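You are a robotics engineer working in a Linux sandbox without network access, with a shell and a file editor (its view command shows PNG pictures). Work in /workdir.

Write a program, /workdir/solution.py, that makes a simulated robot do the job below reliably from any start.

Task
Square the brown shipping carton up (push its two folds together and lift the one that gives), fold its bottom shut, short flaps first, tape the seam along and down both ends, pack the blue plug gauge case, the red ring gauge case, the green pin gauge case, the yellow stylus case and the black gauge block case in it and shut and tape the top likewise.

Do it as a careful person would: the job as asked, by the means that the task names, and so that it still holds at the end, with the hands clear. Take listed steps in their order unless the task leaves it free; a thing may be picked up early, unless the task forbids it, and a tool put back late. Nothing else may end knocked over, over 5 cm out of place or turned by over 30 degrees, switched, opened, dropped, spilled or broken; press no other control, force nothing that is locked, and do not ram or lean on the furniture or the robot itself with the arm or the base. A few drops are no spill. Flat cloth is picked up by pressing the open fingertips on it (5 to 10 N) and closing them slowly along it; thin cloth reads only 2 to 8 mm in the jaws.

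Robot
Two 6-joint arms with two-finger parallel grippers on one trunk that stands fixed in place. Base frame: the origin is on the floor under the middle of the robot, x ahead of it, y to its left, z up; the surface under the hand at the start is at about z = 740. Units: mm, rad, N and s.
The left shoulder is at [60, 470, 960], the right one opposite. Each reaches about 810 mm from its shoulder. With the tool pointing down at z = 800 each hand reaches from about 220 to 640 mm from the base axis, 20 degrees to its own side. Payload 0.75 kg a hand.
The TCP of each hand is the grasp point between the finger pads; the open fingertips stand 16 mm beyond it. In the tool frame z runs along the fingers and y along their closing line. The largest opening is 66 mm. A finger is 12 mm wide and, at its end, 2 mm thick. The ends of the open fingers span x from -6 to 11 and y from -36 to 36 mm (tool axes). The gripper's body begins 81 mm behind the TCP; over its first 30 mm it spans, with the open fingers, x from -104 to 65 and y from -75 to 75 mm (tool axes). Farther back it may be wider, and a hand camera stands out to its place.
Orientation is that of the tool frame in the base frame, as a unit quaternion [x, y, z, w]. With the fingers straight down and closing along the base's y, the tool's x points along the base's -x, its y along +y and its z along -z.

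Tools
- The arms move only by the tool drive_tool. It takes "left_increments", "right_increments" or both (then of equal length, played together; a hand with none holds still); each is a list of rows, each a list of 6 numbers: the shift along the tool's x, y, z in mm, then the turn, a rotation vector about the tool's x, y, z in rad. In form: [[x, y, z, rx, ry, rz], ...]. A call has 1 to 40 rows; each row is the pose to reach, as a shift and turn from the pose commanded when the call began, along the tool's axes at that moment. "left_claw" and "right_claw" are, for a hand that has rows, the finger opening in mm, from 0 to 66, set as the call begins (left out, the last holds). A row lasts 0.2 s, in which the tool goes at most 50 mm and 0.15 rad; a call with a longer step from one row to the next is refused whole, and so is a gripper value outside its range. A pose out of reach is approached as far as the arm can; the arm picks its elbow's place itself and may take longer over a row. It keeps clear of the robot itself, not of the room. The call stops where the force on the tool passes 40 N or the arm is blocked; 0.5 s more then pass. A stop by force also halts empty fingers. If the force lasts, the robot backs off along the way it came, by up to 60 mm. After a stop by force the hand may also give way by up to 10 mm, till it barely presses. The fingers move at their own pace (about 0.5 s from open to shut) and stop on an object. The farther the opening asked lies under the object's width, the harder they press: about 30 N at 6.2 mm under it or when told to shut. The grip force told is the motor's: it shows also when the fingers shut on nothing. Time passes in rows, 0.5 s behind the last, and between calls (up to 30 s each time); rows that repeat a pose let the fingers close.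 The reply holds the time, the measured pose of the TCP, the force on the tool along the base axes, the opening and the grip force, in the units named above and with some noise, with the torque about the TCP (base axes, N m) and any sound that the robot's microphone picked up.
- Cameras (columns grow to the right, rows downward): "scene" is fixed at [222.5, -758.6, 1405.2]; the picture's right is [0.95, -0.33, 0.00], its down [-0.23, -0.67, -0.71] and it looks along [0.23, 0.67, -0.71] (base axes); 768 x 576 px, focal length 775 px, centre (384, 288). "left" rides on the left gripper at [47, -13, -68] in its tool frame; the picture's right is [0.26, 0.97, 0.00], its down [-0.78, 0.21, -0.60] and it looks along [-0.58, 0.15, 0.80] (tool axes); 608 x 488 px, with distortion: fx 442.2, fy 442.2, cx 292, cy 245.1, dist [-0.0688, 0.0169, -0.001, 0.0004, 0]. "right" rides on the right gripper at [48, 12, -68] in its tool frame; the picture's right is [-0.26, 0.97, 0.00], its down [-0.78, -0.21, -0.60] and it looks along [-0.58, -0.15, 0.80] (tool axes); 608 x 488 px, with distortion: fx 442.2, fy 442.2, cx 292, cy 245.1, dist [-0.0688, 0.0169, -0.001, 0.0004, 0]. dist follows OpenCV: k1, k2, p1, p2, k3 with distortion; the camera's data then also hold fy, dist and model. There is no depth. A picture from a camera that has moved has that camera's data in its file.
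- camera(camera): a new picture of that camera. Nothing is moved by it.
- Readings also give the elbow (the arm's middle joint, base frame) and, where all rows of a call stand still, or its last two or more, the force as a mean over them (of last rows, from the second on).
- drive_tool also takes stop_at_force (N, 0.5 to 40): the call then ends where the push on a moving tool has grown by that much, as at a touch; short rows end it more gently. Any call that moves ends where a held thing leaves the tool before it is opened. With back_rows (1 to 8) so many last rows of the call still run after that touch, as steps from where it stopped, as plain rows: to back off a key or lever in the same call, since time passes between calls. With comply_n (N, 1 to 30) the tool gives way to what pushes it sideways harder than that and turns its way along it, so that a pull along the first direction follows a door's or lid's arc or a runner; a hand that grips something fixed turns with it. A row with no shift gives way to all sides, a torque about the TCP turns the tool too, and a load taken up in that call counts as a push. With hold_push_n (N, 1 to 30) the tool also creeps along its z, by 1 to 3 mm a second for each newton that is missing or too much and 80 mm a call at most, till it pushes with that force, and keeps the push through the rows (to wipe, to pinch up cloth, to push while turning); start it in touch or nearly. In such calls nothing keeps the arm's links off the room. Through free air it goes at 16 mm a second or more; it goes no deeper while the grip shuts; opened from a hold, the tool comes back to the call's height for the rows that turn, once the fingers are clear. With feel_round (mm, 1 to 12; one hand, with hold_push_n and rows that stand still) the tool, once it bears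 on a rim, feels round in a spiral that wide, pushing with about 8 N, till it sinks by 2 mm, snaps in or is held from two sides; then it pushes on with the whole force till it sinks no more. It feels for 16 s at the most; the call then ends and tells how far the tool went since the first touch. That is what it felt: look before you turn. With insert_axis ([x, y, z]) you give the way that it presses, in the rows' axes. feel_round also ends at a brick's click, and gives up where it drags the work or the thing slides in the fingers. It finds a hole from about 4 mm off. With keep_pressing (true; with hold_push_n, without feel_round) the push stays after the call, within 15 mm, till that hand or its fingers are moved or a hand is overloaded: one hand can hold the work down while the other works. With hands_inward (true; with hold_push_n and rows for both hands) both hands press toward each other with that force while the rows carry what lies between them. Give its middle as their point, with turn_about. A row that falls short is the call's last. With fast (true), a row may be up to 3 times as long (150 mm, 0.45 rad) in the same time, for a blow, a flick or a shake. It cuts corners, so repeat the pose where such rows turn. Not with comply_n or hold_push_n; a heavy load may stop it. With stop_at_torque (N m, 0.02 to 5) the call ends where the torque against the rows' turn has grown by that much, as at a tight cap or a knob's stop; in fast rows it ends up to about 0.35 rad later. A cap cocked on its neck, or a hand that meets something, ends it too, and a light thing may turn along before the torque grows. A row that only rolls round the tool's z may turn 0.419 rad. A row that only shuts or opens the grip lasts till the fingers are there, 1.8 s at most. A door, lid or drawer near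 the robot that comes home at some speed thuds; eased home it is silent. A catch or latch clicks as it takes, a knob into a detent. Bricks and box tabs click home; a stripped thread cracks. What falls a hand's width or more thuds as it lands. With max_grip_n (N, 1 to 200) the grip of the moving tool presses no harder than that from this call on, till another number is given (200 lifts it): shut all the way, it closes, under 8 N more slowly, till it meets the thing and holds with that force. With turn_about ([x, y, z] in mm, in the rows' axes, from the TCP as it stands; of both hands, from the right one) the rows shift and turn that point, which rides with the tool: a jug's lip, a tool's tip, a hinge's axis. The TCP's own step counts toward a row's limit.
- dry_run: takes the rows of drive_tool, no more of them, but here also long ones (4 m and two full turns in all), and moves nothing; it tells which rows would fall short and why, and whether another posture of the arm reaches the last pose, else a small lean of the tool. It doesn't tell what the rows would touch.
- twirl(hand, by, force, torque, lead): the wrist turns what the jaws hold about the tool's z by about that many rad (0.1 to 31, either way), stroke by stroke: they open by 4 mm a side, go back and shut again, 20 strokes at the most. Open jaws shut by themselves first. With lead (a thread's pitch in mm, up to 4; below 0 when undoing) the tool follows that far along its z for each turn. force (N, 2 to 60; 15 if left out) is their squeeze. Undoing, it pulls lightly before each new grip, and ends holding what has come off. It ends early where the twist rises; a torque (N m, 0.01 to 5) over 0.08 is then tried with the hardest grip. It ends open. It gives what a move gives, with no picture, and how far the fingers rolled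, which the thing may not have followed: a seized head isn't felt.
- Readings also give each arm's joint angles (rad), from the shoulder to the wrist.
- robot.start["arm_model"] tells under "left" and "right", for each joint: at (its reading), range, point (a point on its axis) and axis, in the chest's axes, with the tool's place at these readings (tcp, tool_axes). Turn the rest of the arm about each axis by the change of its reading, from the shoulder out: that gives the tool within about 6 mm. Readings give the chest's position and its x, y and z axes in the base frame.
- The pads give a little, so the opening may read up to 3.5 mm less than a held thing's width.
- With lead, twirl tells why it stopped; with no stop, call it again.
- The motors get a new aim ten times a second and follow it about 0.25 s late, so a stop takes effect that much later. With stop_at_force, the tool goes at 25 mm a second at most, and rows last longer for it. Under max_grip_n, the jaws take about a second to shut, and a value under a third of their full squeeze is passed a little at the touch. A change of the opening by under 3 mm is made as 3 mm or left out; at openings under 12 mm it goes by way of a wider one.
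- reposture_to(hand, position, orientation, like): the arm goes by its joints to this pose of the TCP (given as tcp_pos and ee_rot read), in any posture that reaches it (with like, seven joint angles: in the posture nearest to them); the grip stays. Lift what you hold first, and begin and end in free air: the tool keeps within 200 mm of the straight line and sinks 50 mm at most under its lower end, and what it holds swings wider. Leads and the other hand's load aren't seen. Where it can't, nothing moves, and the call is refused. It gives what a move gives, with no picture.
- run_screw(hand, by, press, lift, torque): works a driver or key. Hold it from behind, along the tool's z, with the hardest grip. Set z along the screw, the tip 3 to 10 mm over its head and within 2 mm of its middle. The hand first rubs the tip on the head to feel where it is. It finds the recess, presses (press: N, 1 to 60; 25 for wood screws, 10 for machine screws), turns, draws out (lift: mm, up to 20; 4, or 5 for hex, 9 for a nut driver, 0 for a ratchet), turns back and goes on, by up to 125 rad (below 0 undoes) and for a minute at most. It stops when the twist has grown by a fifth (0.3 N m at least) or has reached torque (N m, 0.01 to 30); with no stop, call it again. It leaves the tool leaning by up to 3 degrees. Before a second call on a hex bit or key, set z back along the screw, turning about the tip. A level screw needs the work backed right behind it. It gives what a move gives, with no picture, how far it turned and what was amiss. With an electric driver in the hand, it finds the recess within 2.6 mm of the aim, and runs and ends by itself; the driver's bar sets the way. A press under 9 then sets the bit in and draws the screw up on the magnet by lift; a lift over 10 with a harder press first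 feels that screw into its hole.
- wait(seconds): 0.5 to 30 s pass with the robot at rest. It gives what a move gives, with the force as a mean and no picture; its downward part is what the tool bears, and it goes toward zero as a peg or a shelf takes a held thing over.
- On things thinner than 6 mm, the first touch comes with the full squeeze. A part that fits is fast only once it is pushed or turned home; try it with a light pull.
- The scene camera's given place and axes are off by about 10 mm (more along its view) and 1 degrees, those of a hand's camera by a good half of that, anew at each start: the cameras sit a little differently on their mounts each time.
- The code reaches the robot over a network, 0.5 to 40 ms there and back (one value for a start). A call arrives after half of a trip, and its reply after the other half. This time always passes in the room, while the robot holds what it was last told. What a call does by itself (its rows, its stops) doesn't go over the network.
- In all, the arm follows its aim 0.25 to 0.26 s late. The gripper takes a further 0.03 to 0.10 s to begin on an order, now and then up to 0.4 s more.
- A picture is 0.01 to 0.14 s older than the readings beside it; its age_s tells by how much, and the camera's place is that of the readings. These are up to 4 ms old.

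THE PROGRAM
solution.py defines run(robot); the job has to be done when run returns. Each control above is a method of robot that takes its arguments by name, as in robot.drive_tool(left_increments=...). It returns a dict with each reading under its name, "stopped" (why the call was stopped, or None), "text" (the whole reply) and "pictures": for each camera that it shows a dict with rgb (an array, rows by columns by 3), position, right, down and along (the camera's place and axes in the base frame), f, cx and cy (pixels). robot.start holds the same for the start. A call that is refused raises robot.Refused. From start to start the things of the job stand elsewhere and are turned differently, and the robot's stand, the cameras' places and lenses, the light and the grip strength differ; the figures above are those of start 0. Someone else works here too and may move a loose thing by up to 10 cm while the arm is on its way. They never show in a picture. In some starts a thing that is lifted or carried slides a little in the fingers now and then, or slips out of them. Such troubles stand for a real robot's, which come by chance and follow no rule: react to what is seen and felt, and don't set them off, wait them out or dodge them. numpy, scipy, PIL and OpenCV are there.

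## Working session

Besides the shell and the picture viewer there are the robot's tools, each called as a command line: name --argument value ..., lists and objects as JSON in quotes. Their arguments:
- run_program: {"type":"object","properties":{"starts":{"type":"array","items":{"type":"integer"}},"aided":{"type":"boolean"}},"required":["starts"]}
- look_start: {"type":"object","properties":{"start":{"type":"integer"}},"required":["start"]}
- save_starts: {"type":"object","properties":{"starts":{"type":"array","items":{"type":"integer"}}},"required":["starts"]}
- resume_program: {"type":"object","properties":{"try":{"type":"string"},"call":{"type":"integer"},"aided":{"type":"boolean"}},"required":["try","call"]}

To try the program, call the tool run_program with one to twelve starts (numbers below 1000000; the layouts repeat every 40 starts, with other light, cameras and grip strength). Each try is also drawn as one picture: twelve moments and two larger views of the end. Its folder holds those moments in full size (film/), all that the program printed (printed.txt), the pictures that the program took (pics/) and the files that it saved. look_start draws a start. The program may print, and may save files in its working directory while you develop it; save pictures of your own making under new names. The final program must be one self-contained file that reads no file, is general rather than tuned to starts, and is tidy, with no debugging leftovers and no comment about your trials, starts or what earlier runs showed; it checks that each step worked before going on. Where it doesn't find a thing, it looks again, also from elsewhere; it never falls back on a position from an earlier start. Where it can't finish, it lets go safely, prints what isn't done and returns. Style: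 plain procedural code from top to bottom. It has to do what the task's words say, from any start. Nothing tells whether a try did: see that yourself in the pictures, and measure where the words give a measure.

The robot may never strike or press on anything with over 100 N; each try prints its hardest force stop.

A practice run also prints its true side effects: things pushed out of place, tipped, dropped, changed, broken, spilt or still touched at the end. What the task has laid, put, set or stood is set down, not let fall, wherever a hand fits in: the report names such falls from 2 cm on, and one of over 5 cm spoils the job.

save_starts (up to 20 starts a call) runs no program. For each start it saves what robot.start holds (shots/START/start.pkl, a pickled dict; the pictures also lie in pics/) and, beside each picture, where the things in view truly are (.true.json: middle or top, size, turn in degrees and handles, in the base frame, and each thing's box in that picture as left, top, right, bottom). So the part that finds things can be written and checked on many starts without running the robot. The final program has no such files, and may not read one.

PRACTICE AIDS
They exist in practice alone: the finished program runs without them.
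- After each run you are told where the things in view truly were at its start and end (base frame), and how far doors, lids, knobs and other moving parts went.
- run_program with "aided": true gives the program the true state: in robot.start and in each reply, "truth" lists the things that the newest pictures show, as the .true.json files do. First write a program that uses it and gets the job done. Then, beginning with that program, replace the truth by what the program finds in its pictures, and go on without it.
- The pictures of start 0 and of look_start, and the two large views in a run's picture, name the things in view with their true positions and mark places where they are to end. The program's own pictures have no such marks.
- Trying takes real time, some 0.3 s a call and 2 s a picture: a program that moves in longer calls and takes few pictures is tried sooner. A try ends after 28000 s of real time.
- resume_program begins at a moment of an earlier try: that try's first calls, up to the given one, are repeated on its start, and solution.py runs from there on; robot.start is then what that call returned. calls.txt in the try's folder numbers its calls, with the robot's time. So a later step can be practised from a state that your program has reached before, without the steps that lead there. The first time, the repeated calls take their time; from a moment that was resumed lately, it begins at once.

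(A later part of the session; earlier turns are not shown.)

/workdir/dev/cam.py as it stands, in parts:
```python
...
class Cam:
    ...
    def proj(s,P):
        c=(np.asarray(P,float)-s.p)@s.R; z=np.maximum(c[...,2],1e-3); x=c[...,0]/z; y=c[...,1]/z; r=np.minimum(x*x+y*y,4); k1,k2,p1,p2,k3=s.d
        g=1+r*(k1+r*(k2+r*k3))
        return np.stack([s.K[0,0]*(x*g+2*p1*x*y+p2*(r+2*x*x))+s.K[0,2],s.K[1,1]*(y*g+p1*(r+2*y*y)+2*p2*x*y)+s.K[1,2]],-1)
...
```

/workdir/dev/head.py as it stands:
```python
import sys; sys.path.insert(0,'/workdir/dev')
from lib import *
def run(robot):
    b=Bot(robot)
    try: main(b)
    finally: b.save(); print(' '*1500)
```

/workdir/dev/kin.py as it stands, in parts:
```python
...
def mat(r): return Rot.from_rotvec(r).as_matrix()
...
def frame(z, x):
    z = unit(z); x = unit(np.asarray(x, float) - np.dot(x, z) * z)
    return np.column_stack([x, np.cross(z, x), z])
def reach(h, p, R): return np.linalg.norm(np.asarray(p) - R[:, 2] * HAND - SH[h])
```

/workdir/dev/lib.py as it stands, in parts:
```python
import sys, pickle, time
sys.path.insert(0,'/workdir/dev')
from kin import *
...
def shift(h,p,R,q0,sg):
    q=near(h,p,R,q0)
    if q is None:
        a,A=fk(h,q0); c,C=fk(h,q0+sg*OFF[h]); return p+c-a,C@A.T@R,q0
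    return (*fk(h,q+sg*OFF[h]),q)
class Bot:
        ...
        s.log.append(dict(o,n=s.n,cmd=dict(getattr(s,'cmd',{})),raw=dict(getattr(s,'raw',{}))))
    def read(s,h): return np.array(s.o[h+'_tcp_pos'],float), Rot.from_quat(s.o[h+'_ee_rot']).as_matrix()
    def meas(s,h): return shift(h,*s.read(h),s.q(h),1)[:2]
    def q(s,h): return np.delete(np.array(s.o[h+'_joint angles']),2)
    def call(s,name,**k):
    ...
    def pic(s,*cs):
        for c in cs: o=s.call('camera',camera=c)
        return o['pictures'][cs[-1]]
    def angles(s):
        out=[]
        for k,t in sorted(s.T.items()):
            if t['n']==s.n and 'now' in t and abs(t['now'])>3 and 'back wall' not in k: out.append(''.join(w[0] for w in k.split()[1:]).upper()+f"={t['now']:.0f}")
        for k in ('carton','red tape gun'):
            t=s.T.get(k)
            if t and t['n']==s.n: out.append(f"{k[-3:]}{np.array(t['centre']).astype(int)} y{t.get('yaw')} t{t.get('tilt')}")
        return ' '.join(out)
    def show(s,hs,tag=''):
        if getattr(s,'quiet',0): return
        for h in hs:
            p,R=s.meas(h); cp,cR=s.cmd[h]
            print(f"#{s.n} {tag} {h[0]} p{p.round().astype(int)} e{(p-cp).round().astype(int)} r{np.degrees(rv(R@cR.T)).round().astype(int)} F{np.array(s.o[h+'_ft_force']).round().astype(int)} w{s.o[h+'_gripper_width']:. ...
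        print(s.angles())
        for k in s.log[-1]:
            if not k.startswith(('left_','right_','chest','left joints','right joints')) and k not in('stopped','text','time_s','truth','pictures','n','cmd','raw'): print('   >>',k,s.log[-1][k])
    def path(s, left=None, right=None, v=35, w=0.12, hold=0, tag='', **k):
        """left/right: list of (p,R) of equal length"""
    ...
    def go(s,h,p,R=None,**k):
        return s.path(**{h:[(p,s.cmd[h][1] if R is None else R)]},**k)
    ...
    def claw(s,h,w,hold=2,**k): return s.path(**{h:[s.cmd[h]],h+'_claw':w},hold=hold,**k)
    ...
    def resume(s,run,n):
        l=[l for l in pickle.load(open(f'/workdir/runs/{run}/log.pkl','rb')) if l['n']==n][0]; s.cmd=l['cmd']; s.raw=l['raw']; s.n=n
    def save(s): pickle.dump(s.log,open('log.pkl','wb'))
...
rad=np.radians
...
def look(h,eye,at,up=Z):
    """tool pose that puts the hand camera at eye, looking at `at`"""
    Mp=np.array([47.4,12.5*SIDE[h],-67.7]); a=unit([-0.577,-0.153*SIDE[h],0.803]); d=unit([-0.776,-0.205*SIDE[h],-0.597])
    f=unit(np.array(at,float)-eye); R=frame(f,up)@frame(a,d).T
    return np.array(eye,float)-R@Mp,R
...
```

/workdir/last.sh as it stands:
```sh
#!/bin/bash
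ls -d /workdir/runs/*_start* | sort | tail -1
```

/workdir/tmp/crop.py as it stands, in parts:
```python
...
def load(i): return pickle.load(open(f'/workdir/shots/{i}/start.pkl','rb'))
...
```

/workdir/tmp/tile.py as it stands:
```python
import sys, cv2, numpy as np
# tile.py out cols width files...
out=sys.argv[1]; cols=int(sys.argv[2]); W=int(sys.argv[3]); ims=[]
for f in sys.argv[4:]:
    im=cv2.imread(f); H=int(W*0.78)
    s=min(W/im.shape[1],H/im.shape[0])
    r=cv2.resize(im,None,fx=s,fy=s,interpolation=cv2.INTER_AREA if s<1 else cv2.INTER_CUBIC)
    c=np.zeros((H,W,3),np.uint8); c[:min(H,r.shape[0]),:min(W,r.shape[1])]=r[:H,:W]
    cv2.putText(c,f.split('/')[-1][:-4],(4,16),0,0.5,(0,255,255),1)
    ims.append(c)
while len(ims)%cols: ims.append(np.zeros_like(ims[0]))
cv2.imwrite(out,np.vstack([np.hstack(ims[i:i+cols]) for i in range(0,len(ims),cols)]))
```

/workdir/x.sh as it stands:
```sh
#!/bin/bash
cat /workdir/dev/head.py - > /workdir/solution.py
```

run_program --starts '[38]' --aided true

```text
start 38: the program ran to its end; ended at 57 s after 35 calls; force stops 7, the hardest at 44 N; side effects: rp carton back is still touched; rp carton right is still touched; picture: runs/013_start38/film.png
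truly, at the start (base frame, mm): brown shipping carton middle [410.0, -100.0, 742.0], turned -90.0 degrees; blue plug gauge case middle [492.0, 206.0, 758.0], turned -90.0 degrees; brown shipping carton inside top [365.0, -100.0, 823.0], turned -90.0 degrees; red ring gauge case middle [512.0, 120.0, 759.0], turned -90.0 degrees; green pin gauge case middle [350.0, 120.0, 760.0], turned -90.0 degrees; yellow stylus case middle [365.0, 206.0, 757.0], turned -90.0 degrees; black gauge block case middle [430.0, 120.0, 758.0], turned -90.0 degrees; grey outgoing tray middle [430.0, 160.0, 748.0], turned -90.0 degrees; brown shipping carton left bottom flap middle [323.0, -65.0, 748.0], turned to 0.0 degrees (shut 90.0, open 0.0); brown shipping carton front bottom flap middle [319.0, -100.0, 742.0], turned to 0.0 degrees (shut 90.0, open 0.0); brown shipping carton left wall middle [410.0, -65.0, 748.0], turned to 2.0 degrees (shut 90.0, open 0.0); brown shipping carton back bottom flap middle [319.0, -260.0, 751.0], turned to 0.0 degrees (shut 90.0, open 0.0); brown shipping carton back wall middle [410.0, -260.0, 751.0], turned to 178.0 degrees (shut 90.0, open 0.0); brown shipping carton right bottom flap middle [323.0, -295.0, 745.0], turned to -0.0 degrees (shut 90.0, open 0.0); brown shipping carton left top flap middle [497.0, -65.0, 748.0], turned to 0.0 degrees (shut 90.0, open 0.0); brown shipping carton front top flap middle [501.0, -100.0, 742.0], turned to 0.0 degrees (shut 90.0, open 0.0)
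truly, at the end (base frame, mm): blue plug gauge case middle [499.0, 226.0, 758.0], turned -88.0 degrees; brown shipping carton inside top [384.0, -36.0, 872.0], turned -92.0 degrees; red ring gauge case middle [522.0, 141.0, 759.0], turned -88.0 degrees; green pin gauge case middle [361.0, 140.0, 760.0], turned -86.0 degrees; yellow stylus case middle [372.0, 222.0, 757.0], turned -88.0 degrees; black gauge block case middle [439.0, 138.0, 758.0], turned -88.0 degrees; brown shipping carton right wall middle [423.0, -244.0, 911.0], turned to 2.0 degrees (shut 90.0, open 0.0); brown shipping carton back wall middle [424.0, -211.0, 898.0], turned to 178.0 degrees (shut 90.0, open 0.0); brown shipping carton right bottom flap middle [336.0, -242.0, 910.0], turned to -0.0 degrees (shut 90.0, open 0.0); brown shipping carton back bottom flap middle [333.0, -208.0, 896.0], turned to 0.0 degrees (shut 90.0, open 0.0); brown shipping carton right top flap middle [510.0, -246.0, 912.0], turned to -0.0 degrees (shut 90.0, open 0.0); brown shipping carton back top flap middle [515.0, -213.0, 899.0], turned to 0.0 degrees (shut 90.0, open 0.0); grey outgoing tray middle [438.0, 178.0, 748.0], turned -88.0 degrees; brown shipping carton left wall middle [429.0, -48.0, 790.0], turned to 2.0 degrees (shut 90.0, open 0.0); brown shipping carton left top flap middle [517.0, -50.0, 792.0], turned to 0.0 degrees (shut 90.0, open 0.0); brown shipping carton left bottom flap middle [342.0, -46.0, 789.0], turned to 0.0 degrees (shut 90.0, open 0.0)
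truly, parts that move: brown shipping carton left bottom flap turns from 90 (shut) to 0 (open) degrees: 0 at the start, 0 to 0 on the way, 0 at the end; brown shipping carton front bottom flap turns from 90 (shut) to 0 (open) degrees: 0 at the start, 0 to 0 on the way, 0 at the end; brown shipping carton left wall turns from 90 (shut) to 0 (open) degrees: 2 at the start, 2 to 2 on the way, 2 at the end; brown shipping carton back bottom flap turns from 90 (shut) to 0 (open) degrees: 0 at the start, 0 to 0 on the way, 0 at the end; brown shipping carton back wall turns from 90 (shut) to 0 (open) degrees: 178 at the start, 178 to 178 on the way, 178 at the end; brown shipping carton right bottom flap turns from 90 (shut) to 0 (open) degrees: -0 at the start, -0 to -0 on the way, -0 at the end; brown shipping carton left top flap turns from 90 (shut) to 0 (open) degrees: 0 at the start, 0 to 0 on the way, 0 at the end; brown shipping carton front top flap turns from 90 (shut) to 0 (open) degrees: 0 at the start, 0 to 0 on the way, 0 at the end
he force on the tool passed its limit at 40 N (the readings are from after the stop); the commanded pose is now the measured one
#30 arc100 r p[ 452 -170  959] e[0 0 0] r[0 0 0] F[ 0 -1  0] w66 row 10 (right hand): the force on the tool passed its limit at 4 | gun[ 436 -471  769] y-2.0 t0
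   >> stops so far 8, the hardest at 44 N
   >> stopped in row 10 (right hand) the force on the tool passed its limit at 44 N (the readings are from after the stop); the commanded pose is now the measured one
#31 arc85 r p[ 422 -197  924] e[10 -4  9] r[ 1 -1 -3] F[ 7 -6 10] w66  | gun[ 436 -471  769] y-2.0 t0
   >> stops so far 8, the hardest at 44 N
#32 arc70 r p[ 412 -221  915] e[ 0 13  9] r[ 3  1 -1] F[6 7 6] w66  | gun[ 436 -471  769] y-2.0 t0
   >> stops so far 8, the hardest at 44 N
#33 arc55 r p[ 412 -248  905] e[ 0 23 18] r[ 5 -1 -2] F[ 4  7 13] w66  | gun[ 436 -471  769] y-2.0 t0
   >> stops so far 8, the hardest at 44 N
gun[ 436 -471  769] y-2.0 t0
   >> stops so far 8, the hardest at 44 N
```

```bash
cd /workdir; R=$(./last.sh); echo $R; cut -c1-250 $R/printed.txt | grep -v "^left_\|^chest\|^  *$" | sed 's/gun\[.*//'; python3 tmp/tile.py tmp/a.png 4 440 $(ls $R/pics/*.png | tail -7)
```

```text
/workdir/runs/013_start38
#1  l p[379 148 957] e[-1 -2  7] r[-1  0  0] F[1 0 2] w66  | #1  r p[ 400 -398  956] e[0 2 6] r[1 0 0] F[0 0 3] w66  | ton[ 410 -100  742] y-90.0 t0 
#3  l p[408  41 814] e[-2 -1  3] r[0 0 0] F[-6  4  1] w66  | #3  r p[ 414 -353  839] e[2 4 5] r[1 0 0] F[1 0 3] w66  | ton[ 410 -100  742] y-90.0 t0 
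fine left [-0.4 -0.6  0.4] [-0.1 -0.1 -0.1] # 5
fine right [1.1 0.2 0.2] [-0.  -0.5  0.1] # 7
#8  l p[413  38 758] e[ 0 -2 11] r[-1  0  0] F[-8 11 13] w66  | ton[ 410 -100  742] y-90.0 t0 
#9  r p[ 414 -354  766] e[ 3  6 10] r[ 1 -1  0] F[-3 -2 12] w66  | ton[ 410 -100  742] y-90.0 t0 
#10  l p[416  31 758] e[6 3 9] r[0 0 1] F[-5  8  8] w66  | #10  r p[ 413 -343  766] e[ 1 -5  5] r[ 1  0 -1] F[-4 -9 14] w66  | ton[410 -95 742] y-90.0 t0
#11 arc5 r p[ 411 -342  766] e[-1 -3 -4] r[ 0  1 -1] F[-1 -6 -1] w66  | ton[409 -95 742] y-90.0 t0
#12 arc10 r p[ 406 -342  772] e[ -6  -5 -11] r[ 0  2 -1] F[ 2 -7 -5] w66  | ton[408 -95 744] y-91.0 t1
#13 arc20 r p[ 407 -340  799] e[ -5 -11 -12] r[-1  2 -1] F[  0 -10  -4] w66  | ton[408 -95 752] y-91.0 t5
#14 arc30 r p[ 410 -337  823] e[ -2 -19 -13] r[-1  1 -1] F[  1 -16  -2] w66  | ton[409 -94 759] y-91.0 t9
#15 arc45 r p[ 419 -327  859] e[  7 -35 -10] r[-2  1 -1] F[  1 -27   0] w66  | ton[412 -90 769] y-89.0 t14
#16 arc60 r p[ 431 -314  885] e[ 19 -55 -10] r[-2  1 -5] F[  1 -32   4] w66  | ton[417 -85 779] y-88.0 t19
#17 arc75 r p[ 434 -312  890] e[0 0 0] r[0 0 0] F[4 1 1] w66 row 3 (right hand): the arm was blocked (hand on something outsi | ton[419 -84 780] y-88.0 t20
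   >> stops so far 1
   >> stopped in row 3 (right hand) the arm was blocked (hand on something outside); the commanded pose is now the measured one
#18 arc90 r p[ 443 -233  933] e[0 0 0] r[0 0 0] F[ 2 -1  1] w66 row 19 (right hand): the force on the tool passed its limit at 4 | ton[429 -61 809] y-87.0 t36
   >> stops so far 2, the hardest at 40 N
   >> stopped in row 19 (right hand) the force on the tool passed its limit at 40 N (the readings are from after the stop); the commanded pose is now the measured one
#22 arc100 r p[ 447 -222  941] e[0 0 0] r[0 0 0] F[3 0 2] w66 row 10 (right hand): the force on the tool passed its limit at 4 | 
   >> stops so far 3, the hardest at 40 N
   >> stopped in row 10 (right hand) the force on the tool passed its limit at 40 N (the readings are from after the stop); the commanded pose is now the measured one
#23 arc110 r p[ 446 -191  949] e[0 0 0] r[0 0 0] F[2 0 3] w66 row 12 (right hand): the force on the tool passed its limit at 4 | 
   >> stops so far 4, the hardest at 40 N
   >> stopped in row 12 (right hand) the force on the tool passed its limit at 40 N (the readings are from after the stop); the commanded pose is now the measured one
#24 arc120 r p[ 452 -180  957] e[0 0 0] r[0 0 0] F[4 0 4] w66 row 9 (right hand): the force on the tool passed its limit at 40 | 
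   >> stops so far 5, the hardest at 40 N
   >> stopped in row 9 (right hand) the force on the tool passed its limit at 40 N (the readings are from after the stop); the commanded pose is now the measured one
#25 arc130 r p[ 457 -169  966] e[0 0 0] r[0 0 0] F[ 2 -1  1] w66 row 9 (right hand): the force on the tool passed its limit at 40 | 
   >> stops so far 6, the hardest at 40 N
   >> stopped in row 9 (right hand) the force on the tool passed its limit at 40 N (the readings are from after the stop); the commanded pose is now the measured one
#29 arc115 r p[ 460 -164  969] e[0 0 0] r[0 0 0] F[ 0 -1  1] w66 row 10 (right hand): the force on the tool passed its limit at 4 | 
   >> stops so far 7, the hardest at 40 N
   >> stopped in row 10 (right hand) the force on the tool passed its limit at 40 N (the readings are from after the stop); the commanded pose is now the measured one
#30 arc100 r p[ 452 -170  959] e[0 0 0] r[0 0 0] F[ 0 -1  0] w66 row 10 (right hand): the force on the tool passed its limit at 4 | 
   >> stops so far 8, the hardest at 44 N
   >> stopped in row 10 (right hand) the force on the tool passed its limit at 44 N (the readings are from after the stop); the commanded pose is now the measured one
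#31 arc85 r p[ 422 -197  924] e[10 -4  9] r[ 1 -1 -3] F[ 7 -6 10] w66  | 
   >> stops so far 8, the hardest at 44 N
#32 arc70 r p[ 412 -221  915] e[ 0 13  9] r[ 3  1 -1] F[6 7 6] w66  | 
   >> stops so far 8, the hardest at 44 N
#33 arc55 r p[ 412 -248  905] e[ 0 23 18] r[ 5 -1 -2] F[ 4  7 13] w66  | 
   >> stops so far 8, the hardest at 44 N

   >> stops so far 8, the hardest at 44 N
```

View /workdir/tmp/a.png

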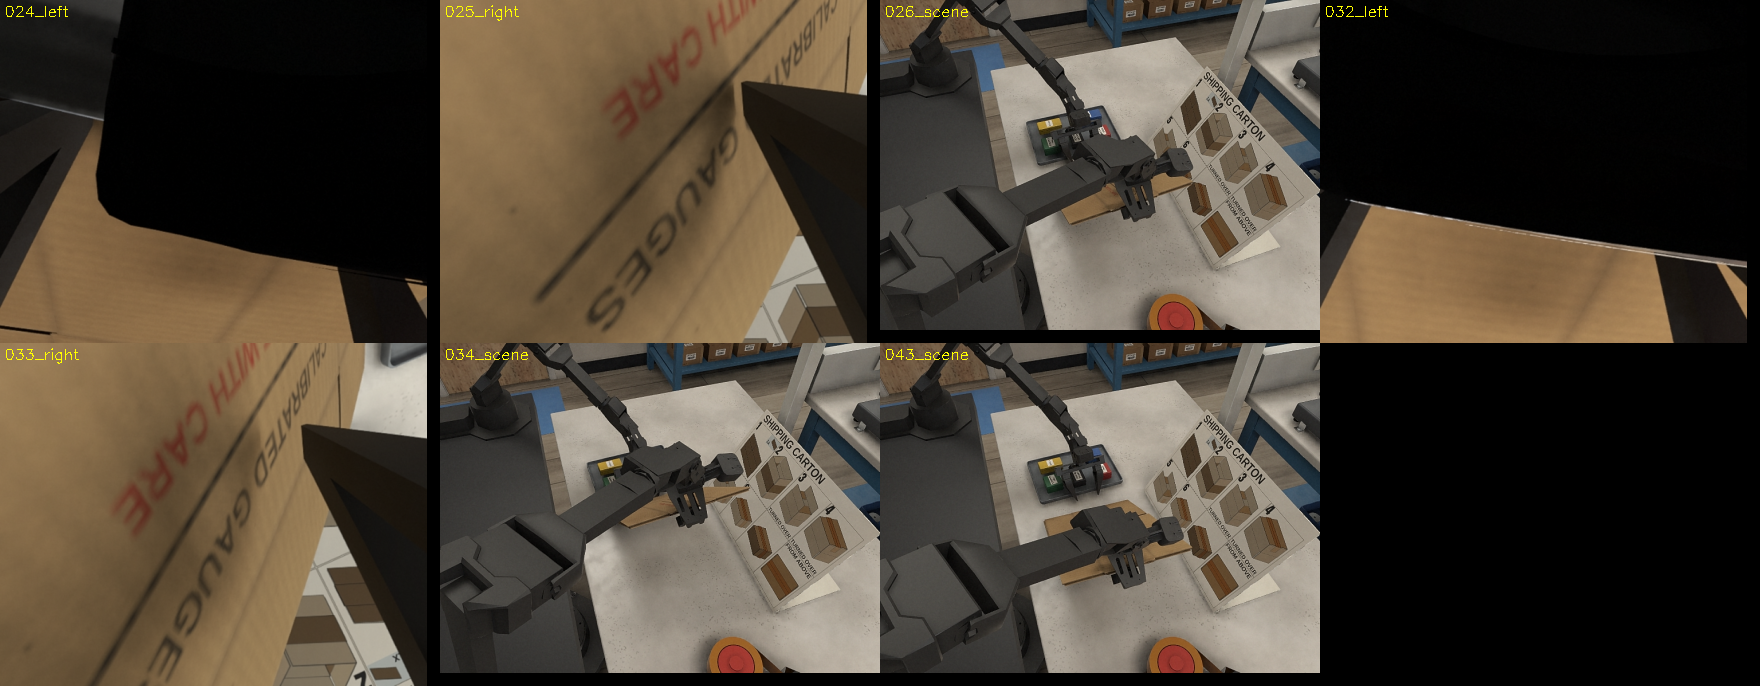

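```bash
cd /workdir
sed -i "s/'pictures','n','cmd','raw')/'pictures','n','cmd','raw','stops so far') and not k.startswith('stopped')/" dev/lib.py
./x.sh <<'E'
def main(b):
    P=np.array([400,-150,1000.])
    b.path(left=[look('left',[400,130,1040],P+[0,0,50],-Z)],right=[(P,frame(-Z,-X))])
    b.pic('left')
    b.go('right',P,frame(-Z,-Y)); b.pic('left'); b.claw('right',0,hold=3); b.pic('left')
    b.go('right',P,frame(-Z,-X)); b.pic('left'); b.claw('right',66,hold=3)
    b.path(left=[([380,150,950],frame(-Z,Y))],right=[([400,-400,950],frame(-Z,-Y))])
    b.pic('scene','right')
    b.quiet=True
    for tl,tr in ((25,0),(25,-12),(25,10),(10,0),(10,-12),(10,10),(0,0)):
        b.quiet=True
        C,R,th=b.ct(); C[2]=740; u=-R[:,0]; u[2]=0; w=np.cross(u,Z)
        FL=C+118*u; FR=C-278*u; HG=C-115*u
        a=rad(tl); RL=frame(-Z*np.cos(a)-u*np.sin(a),u)
        a=rad(tr); RR=frame(-Z*np.cos(a)+u*np.sin(a),-u)
        tipL=lambda p:(p-RL@[-4,0,16],RL)
        tipR=lambda p:(p-RR@[-4,0,16],RR)
        if reach('left',*tipL(FL))>600: continue
        b.path(left=[tipL(FL+u*10+Z*40)],right=[tipR(FR-u*10+Z*70)])
        b.path(left=[tipL(FL+u*10-Z*5)],right=[tipR(FR-u*10-Z*5)],v=12)
        b.path(left=[tipL(FL-u*12-Z*4)],right=[tipR(FR+u*18-Z*2)],v=8,hold=2)
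        b.quiet=False
        b.path(right=[tipR(FR+u*18+Z*20)],v=4,hold=2,tag=f'{tl},{tr}')
        b.path(right=[tipR(FR+u*18+Z*35)],v=4,hold=2,tag=f'{tl},{tr}')
        b.quiet=True
        b.path(right=[tipR(FR+u*5+Z*0)],v=8)
        b.path(left=[tipL(FL+u*10),tipL(FL+u*10+Z*40)],right=[tipR(FR-u*10),tipR(FR-u*10+Z*70)],v=15)
        print('rest',b.angles())
E
```

```text
(no output)
```

run_program --starts '[38]' --aided true

```text
start 38: the program ran to its end; ended at 106 s after 61 calls; force stops 0; side effects: none; picture: runs/014_start38/film.png
truly, at the start (base frame, mm): brown shipping carton middle [410.0, -100.0, 742.0], turned -90.0 degrees; blue plug gauge case middle [492.0, 206.0, 758.0], turned -90.0 degrees; brown shipping carton inside top [365.0, -100.0, 823.0], turned -90.0 degrees; red ring gauge case middle [512.0, 120.0, 759.0], turned -90.0 degrees; green pin gauge case middle [350.0, 120.0, 760.0], turned -90.0 degrees; yellow stylus case middle [365.0, 206.0, 757.0], turned -90.0 degrees; black gauge block case middle [430.0, 120.0, 758.0], turned -90.0 degrees; grey outgoing tray middle [430.0, 160.0, 748.0], turned -90.0 degrees; brown shipping carton left bottom flap middle [323.0, -65.0, 748.0], turned to 0.0 degrees (shut 90.0, open 0.0); brown shipping carton front bottom flap middle [319.0, -100.0, 742.0], turned to 0.0 degrees (shut 90.0, open 0.0); brown shipping carton left wall middle [410.0, -65.0, 748.0], turned to 2.0 degrees (shut 90.0, open 0.0); brown shipping carton back bottom flap middle [319.0, -260.0, 751.0], turned to 0.0 degrees (shut 90.0, open 0.0); brown shipping carton back wall middle [410.0, -260.0, 751.0], turned to 178.0 degrees (shut 90.0, open 0.0); brown shipping carton right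 bottom flap middle [323.0, -295.0, 745.0], turned to -0.0 degrees (shut 90.0, open 0.0); brown shipping carton left top flap middle [497.0, -65.0, 748.0], turned to 0.0 degrees (shut 90.0, open 0.0); brown shipping carton front top flap middle [501.0, -100.0, 742.0], turned to 0.0 degrees (shut 90.0, open 0.0)
truly, at the end (base frame, mm): blue plug gauge case middle [492.0, 206.0, 758.0], turned -90.0 degrees; brown shipping carton inside top [348.0, -103.0, 823.0], turned -85.0 degrees; red ring gauge case middle [512.0, 120.0, 759.0], turned -90.0 degrees; green pin gauge case middle [350.0, 120.0, 760.0], turned -90.0 degrees; yellow stylus case middle [365.0, 206.0, 757.0], turned -90.0 degrees; brown shipping carton left wall middle [389.0, -64.0, 748.0], turned to 2.0 degrees (shut 90.0, open 0.0); red tape gun middle [434.0, -485.0, 769.0], turned -1.0 degrees; brown shipping carton right wall middle [409.0, -293.0, 745.0], turned to 2.0 degrees (shut 90.0, open 0.0); brown shipping carton left bottom flap middle [302.0, -72.0, 749.0], turned to -0.3 degrees (shut 90.0, open 0.0); brown shipping carton left top flap middle [476.0, -56.0, 749.0], turned to -0.6 degrees (shut 90.0, open 0.0); brown shipping carton right bottom flap middle [322.0, -301.0, 745.0], turned to 0.6 degrees (shut 90.0, open 0.0); grey outgoing tray middle [430.0, 160.0, 748.0], turned -90.0 degrees; brown shipping carton back wall middle [406.0, -258.0, 751.0], turned to 178.0 degrees (shut 90.0, open 0.0); brown shipping carton right top flap middle [496.0, -285.0, 745.0], turned to 0.8 degrees (shut 90.0, open 0.0); brown shipping carton front bottom flap middle [301.0, -107.0, 742.0], turned to 0.6 degrees (shut 90.0, open 0.0); brown shipping carton back bottom flap middle [315.0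, -266.0, 751.0], turned to -0.3 degrees (shut 90.0, open 0.0)
truly, parts that move: brown shipping carton left bottom flap turns from 90 (shut) to 0 (open) degrees: 0 at the start, -0.3 to 0 on the way, -0.3 at the end; brown shipping carton front bottom flap turns from 90 (shut) to 0 (open) degrees: 0 at the start, 0 to 0.6 on the way, 0.6 at the end; brown shipping carton left wall turns from 90 (shut) to 0 (open) degrees: 2 at the start, 2 to 8.9 on the way, 2 at the end; brown shipping carton back bottom flap turns from 90 (shut) to 0 (open) degrees: 0 at the start, -0.3 to 0 on the way, -0.3 at the end; brown shipping carton back wall turns from 90 (shut) to 0 (open) degrees: 178 at the start, 171 to 178 on the way, 178 at the end; brown shipping carton right bottom flap turns from 90 (shut) to 0 (open) degrees: -0 at the start, -0 to 0.6 on the way, 0.6 at the end; brown shipping carton left top flap turns from 90 (shut) to 0 (open) degrees: 0 at the start, -0.6 to 0 on the way, -0.6 at the end; brown shipping carton front top flap turns from 90 (shut) to 0 (open) degrees: 0 at the start, 0 to 1 on the way, 0.9 at the end
t0
#37 10,0 r p[ 405 -382  764] e[ -5 -13 -12] r[ 0  2 -1] F[  0 -13  -4] w66  | gun[ 434 -485  769] y-1.0 t0
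#38 10,0 r p[ 405 -381  779] e[ -6 -12 -12] r[ 0  2 -1] F[  0 -13  -4] w66  | gun[ 434 -485  769] y-1.0 t0
rest gun[ 434 -485  769] y-1.0 t0
#44 10,-12 r p[ 407 -377  765] e[ -6 -14 -12] r[-1  2 -1] F[  0 -12  -4] w66  | gun[ 434 -485  769] y-1.0 t0
#45 10,-12 r p[ 407 -376  780] e[ -6 -13 -11] r[-1  2 -1] F[  1 -11  -4] w66  | gun[ 434 -485  769] y-1.0 t0
rest gun[ 434 -485  769] y-1.0 t0
#51 10,10 r p[ 414 -379  765] e[  0 -14 -10] r[ 0  1 -1] F[  5 -14  -4] w66  | gun[ 434 -485  769] y-1.0 t0
#52 10,10 r p[ 414 -378  781] e[ -1 -13  -9] r[ 0  1 -1] F[  4 -14  -4] w66  | gun[ 434 -485  769] y-1.0 t0
rest gun[ 434 -485  769] y-1.0 t0
#58 0,0 r p[ 411 -380  765] e[ -4 -16 -11] r[ 0  2 -3] F[  3 -17  -4] w66  | gun[ 434 -485  769] y-1.0 t0
#59 0,0 r p[ 411 -379  780] e[ -4 -16 -11] r[ 0  2 -3] F[  3 -16  -3] w66  | gun[ 434 -485  769] y-1.0 t0
rest gun[ 434 -485  769] y-1.0 t0
```

```bash
cd /workdir; R=$(./last.sh); echo $R; cut -c1-200 $R/printed.txt | grep -v "^left_\|^chest\|^  *$" | sed 's/gun\[.*//' | tail -n +7; cat > tmp/grip.py <<'E'
import sys,pickle; sys.path.insert(0,'/workdir/dev')
from lib import *; from cam import *
L=pickle.load(open(sys.argv[1]+'/log.pkl','rb')); last={}; out=[]
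MN=np.array([[0.256,-0.776,-0.577],[0.967,0.205,0.153],[0,-0.597,0.803]])
for l in L[:10]:
    last.update(l)
    if l['n'] and 'left' in l['pictures']:
        c=Cam(l['pictures']['left']); rd=lambda h:(np.array(last[h+'_tcp_pos']),Rot.from_quat(last[h+'_ee_rot']).as_matrix(),np.delete(last[h+'_joint angles'],2))
        p,R,_=shift('left',*rd('left'),1); c.p=p+R@[47.46-2.6,-12.7-1,-67.9+8.5]; c.R=R@mat(np.radians([-.21,-.27,.45]))@MN
        p,R,_=shift('right',*rd('right'),1); ax=0 if abs(R[1,0])<0.5 else 1
        a,z=np.meshgrid(np.arange(-130,130,0.6),np.arange(-230,40,0.6)); P=p+a[...,None]*R[:,ax]+z[...,None]*R[:,2]; uv=c.proj(P).astype(np.float32)
        o=cv2.remap((255*(c.im/255.)**0.6).astype(np.uint8),uv[...,0],uv[...,1],1)
        for i in range(-120,130,20):
            for j in range(-220,40,20): cv2.drawMarker(o,(int((i+130)/.6),int((j+230)/.6)),(255,0,0) if i*j else (0,255,0),0,4)
        cv2.putText(o,'xy'[ax],(5,20),0,0.8,(255,255,0),2); out.append(o)
cv2.imwrite('/workdir/tmp/a.png',np.hstack(out)[...,::-1])
E
python3 tmp/grip.py $R
```

```text
/workdir/runs/014_start38
#16 25,0 r p[ 404 -379  764] e[ -6 -15 -12] r[-1  2 -2] F[  0 -15  -4] w66  | LW=4 RW=4 
#17 25,0 r p[ 405 -377  778] e[ -5 -13 -13] r[-1  2 -2] F[  0 -13  -3] w66  | LW=9 RW=9 
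rest 
#23 25,-12 r p[ 407 -375  765] e[ -4 -17 -12] r[-1  2 -3] F[  3 -15  -5] w66  | 
#24 25,-12 r p[ 407 -375  780] e[ -4 -16 -12] r[-1  2 -3] F[  1 -13  -4] w66  | 
rest 
#30 25,10 r p[ 408 -386  765] e[ -3 -14 -11] r[ 0  1 -2] F[  0 -15  -5] w66  | 
#31 25,10 r p[ 408 -386  779] e[ -3 -13 -11] r[ 0  2 -2] F[  0 -15  -3] w66  | 
rest 
#37 10,0 r p[ 405 -382  764] e[ -5 -13 -12] r[ 0  2 -1] F[  0 -13  -4] w66  | 
#38 10,0 r p[ 405 -381  779] e[ -6 -12 -12] r[ 0  2 -1] F[  0 -13  -4] w66  | 
rest 
#44 10,-12 r p[ 407 -377  765] e[ -6 -14 -12] r[-1  2 -1] F[  0 -12  -4] w66  | 
#45 10,-12 r p[ 407 -376  780] e[ -6 -13 -11] r[-1  2 -1] F[  1 -11  -4] w66  | 
rest 
#51 10,10 r p[ 414 -379  765] e[  0 -14 -10] r[ 0  1 -1] F[  5 -14  -4] w66  | 
#52 10,10 r p[ 414 -378  781] e[ -1 -13  -9] r[ 0  1 -1] F[  4 -14  -4] w66  | 
rest 
#58 0,0 r p[ 411 -380  765] e[ -4 -16 -11] r[ 0  2 -3] F[  3 -17  -4] w66  | 
#59 0,0 r p[ 411 -379  780] e[ -4 -16 -11] r[ 0  2 -3] F[  3 -16  -3] w66  | 
rest 
```

View /workdir/tmp/a.png

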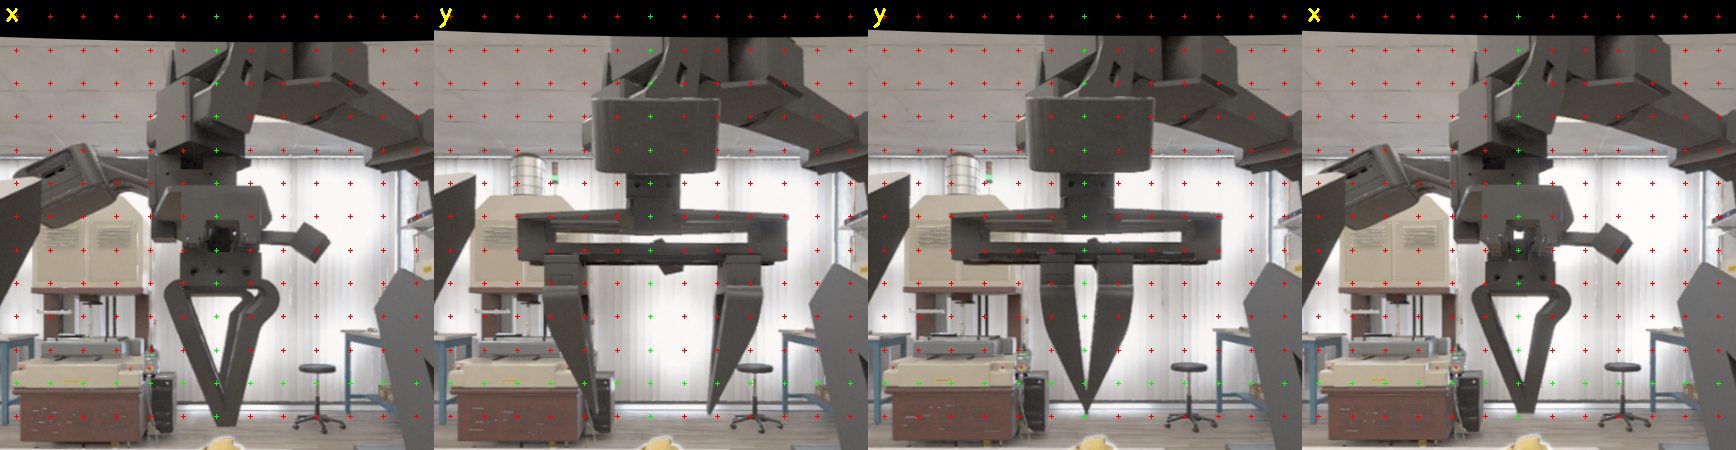

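```bash
cd /workdir; ls; ls runs; cat x.sh; cat dev/head.py
```

```text
dev
last.sh
pics
runs
shots
solution.py
start0
tmp
x.sh
002_start1
004_start38
005_start3
006_start13
007_start31
008_start38
009_start38
010_start38
011_start38
012_start38
013_start38
014_start38
#!/bin/bash
cat /workdir/dev/head.py - > /workdir/solution.py
import sys; sys.path.insert(0,'/workdir/dev')
from lib import *
def run(robot):
    b=Bot(robot)
    try: main(b)
    finally: b.save(); print(' '*1500)
```

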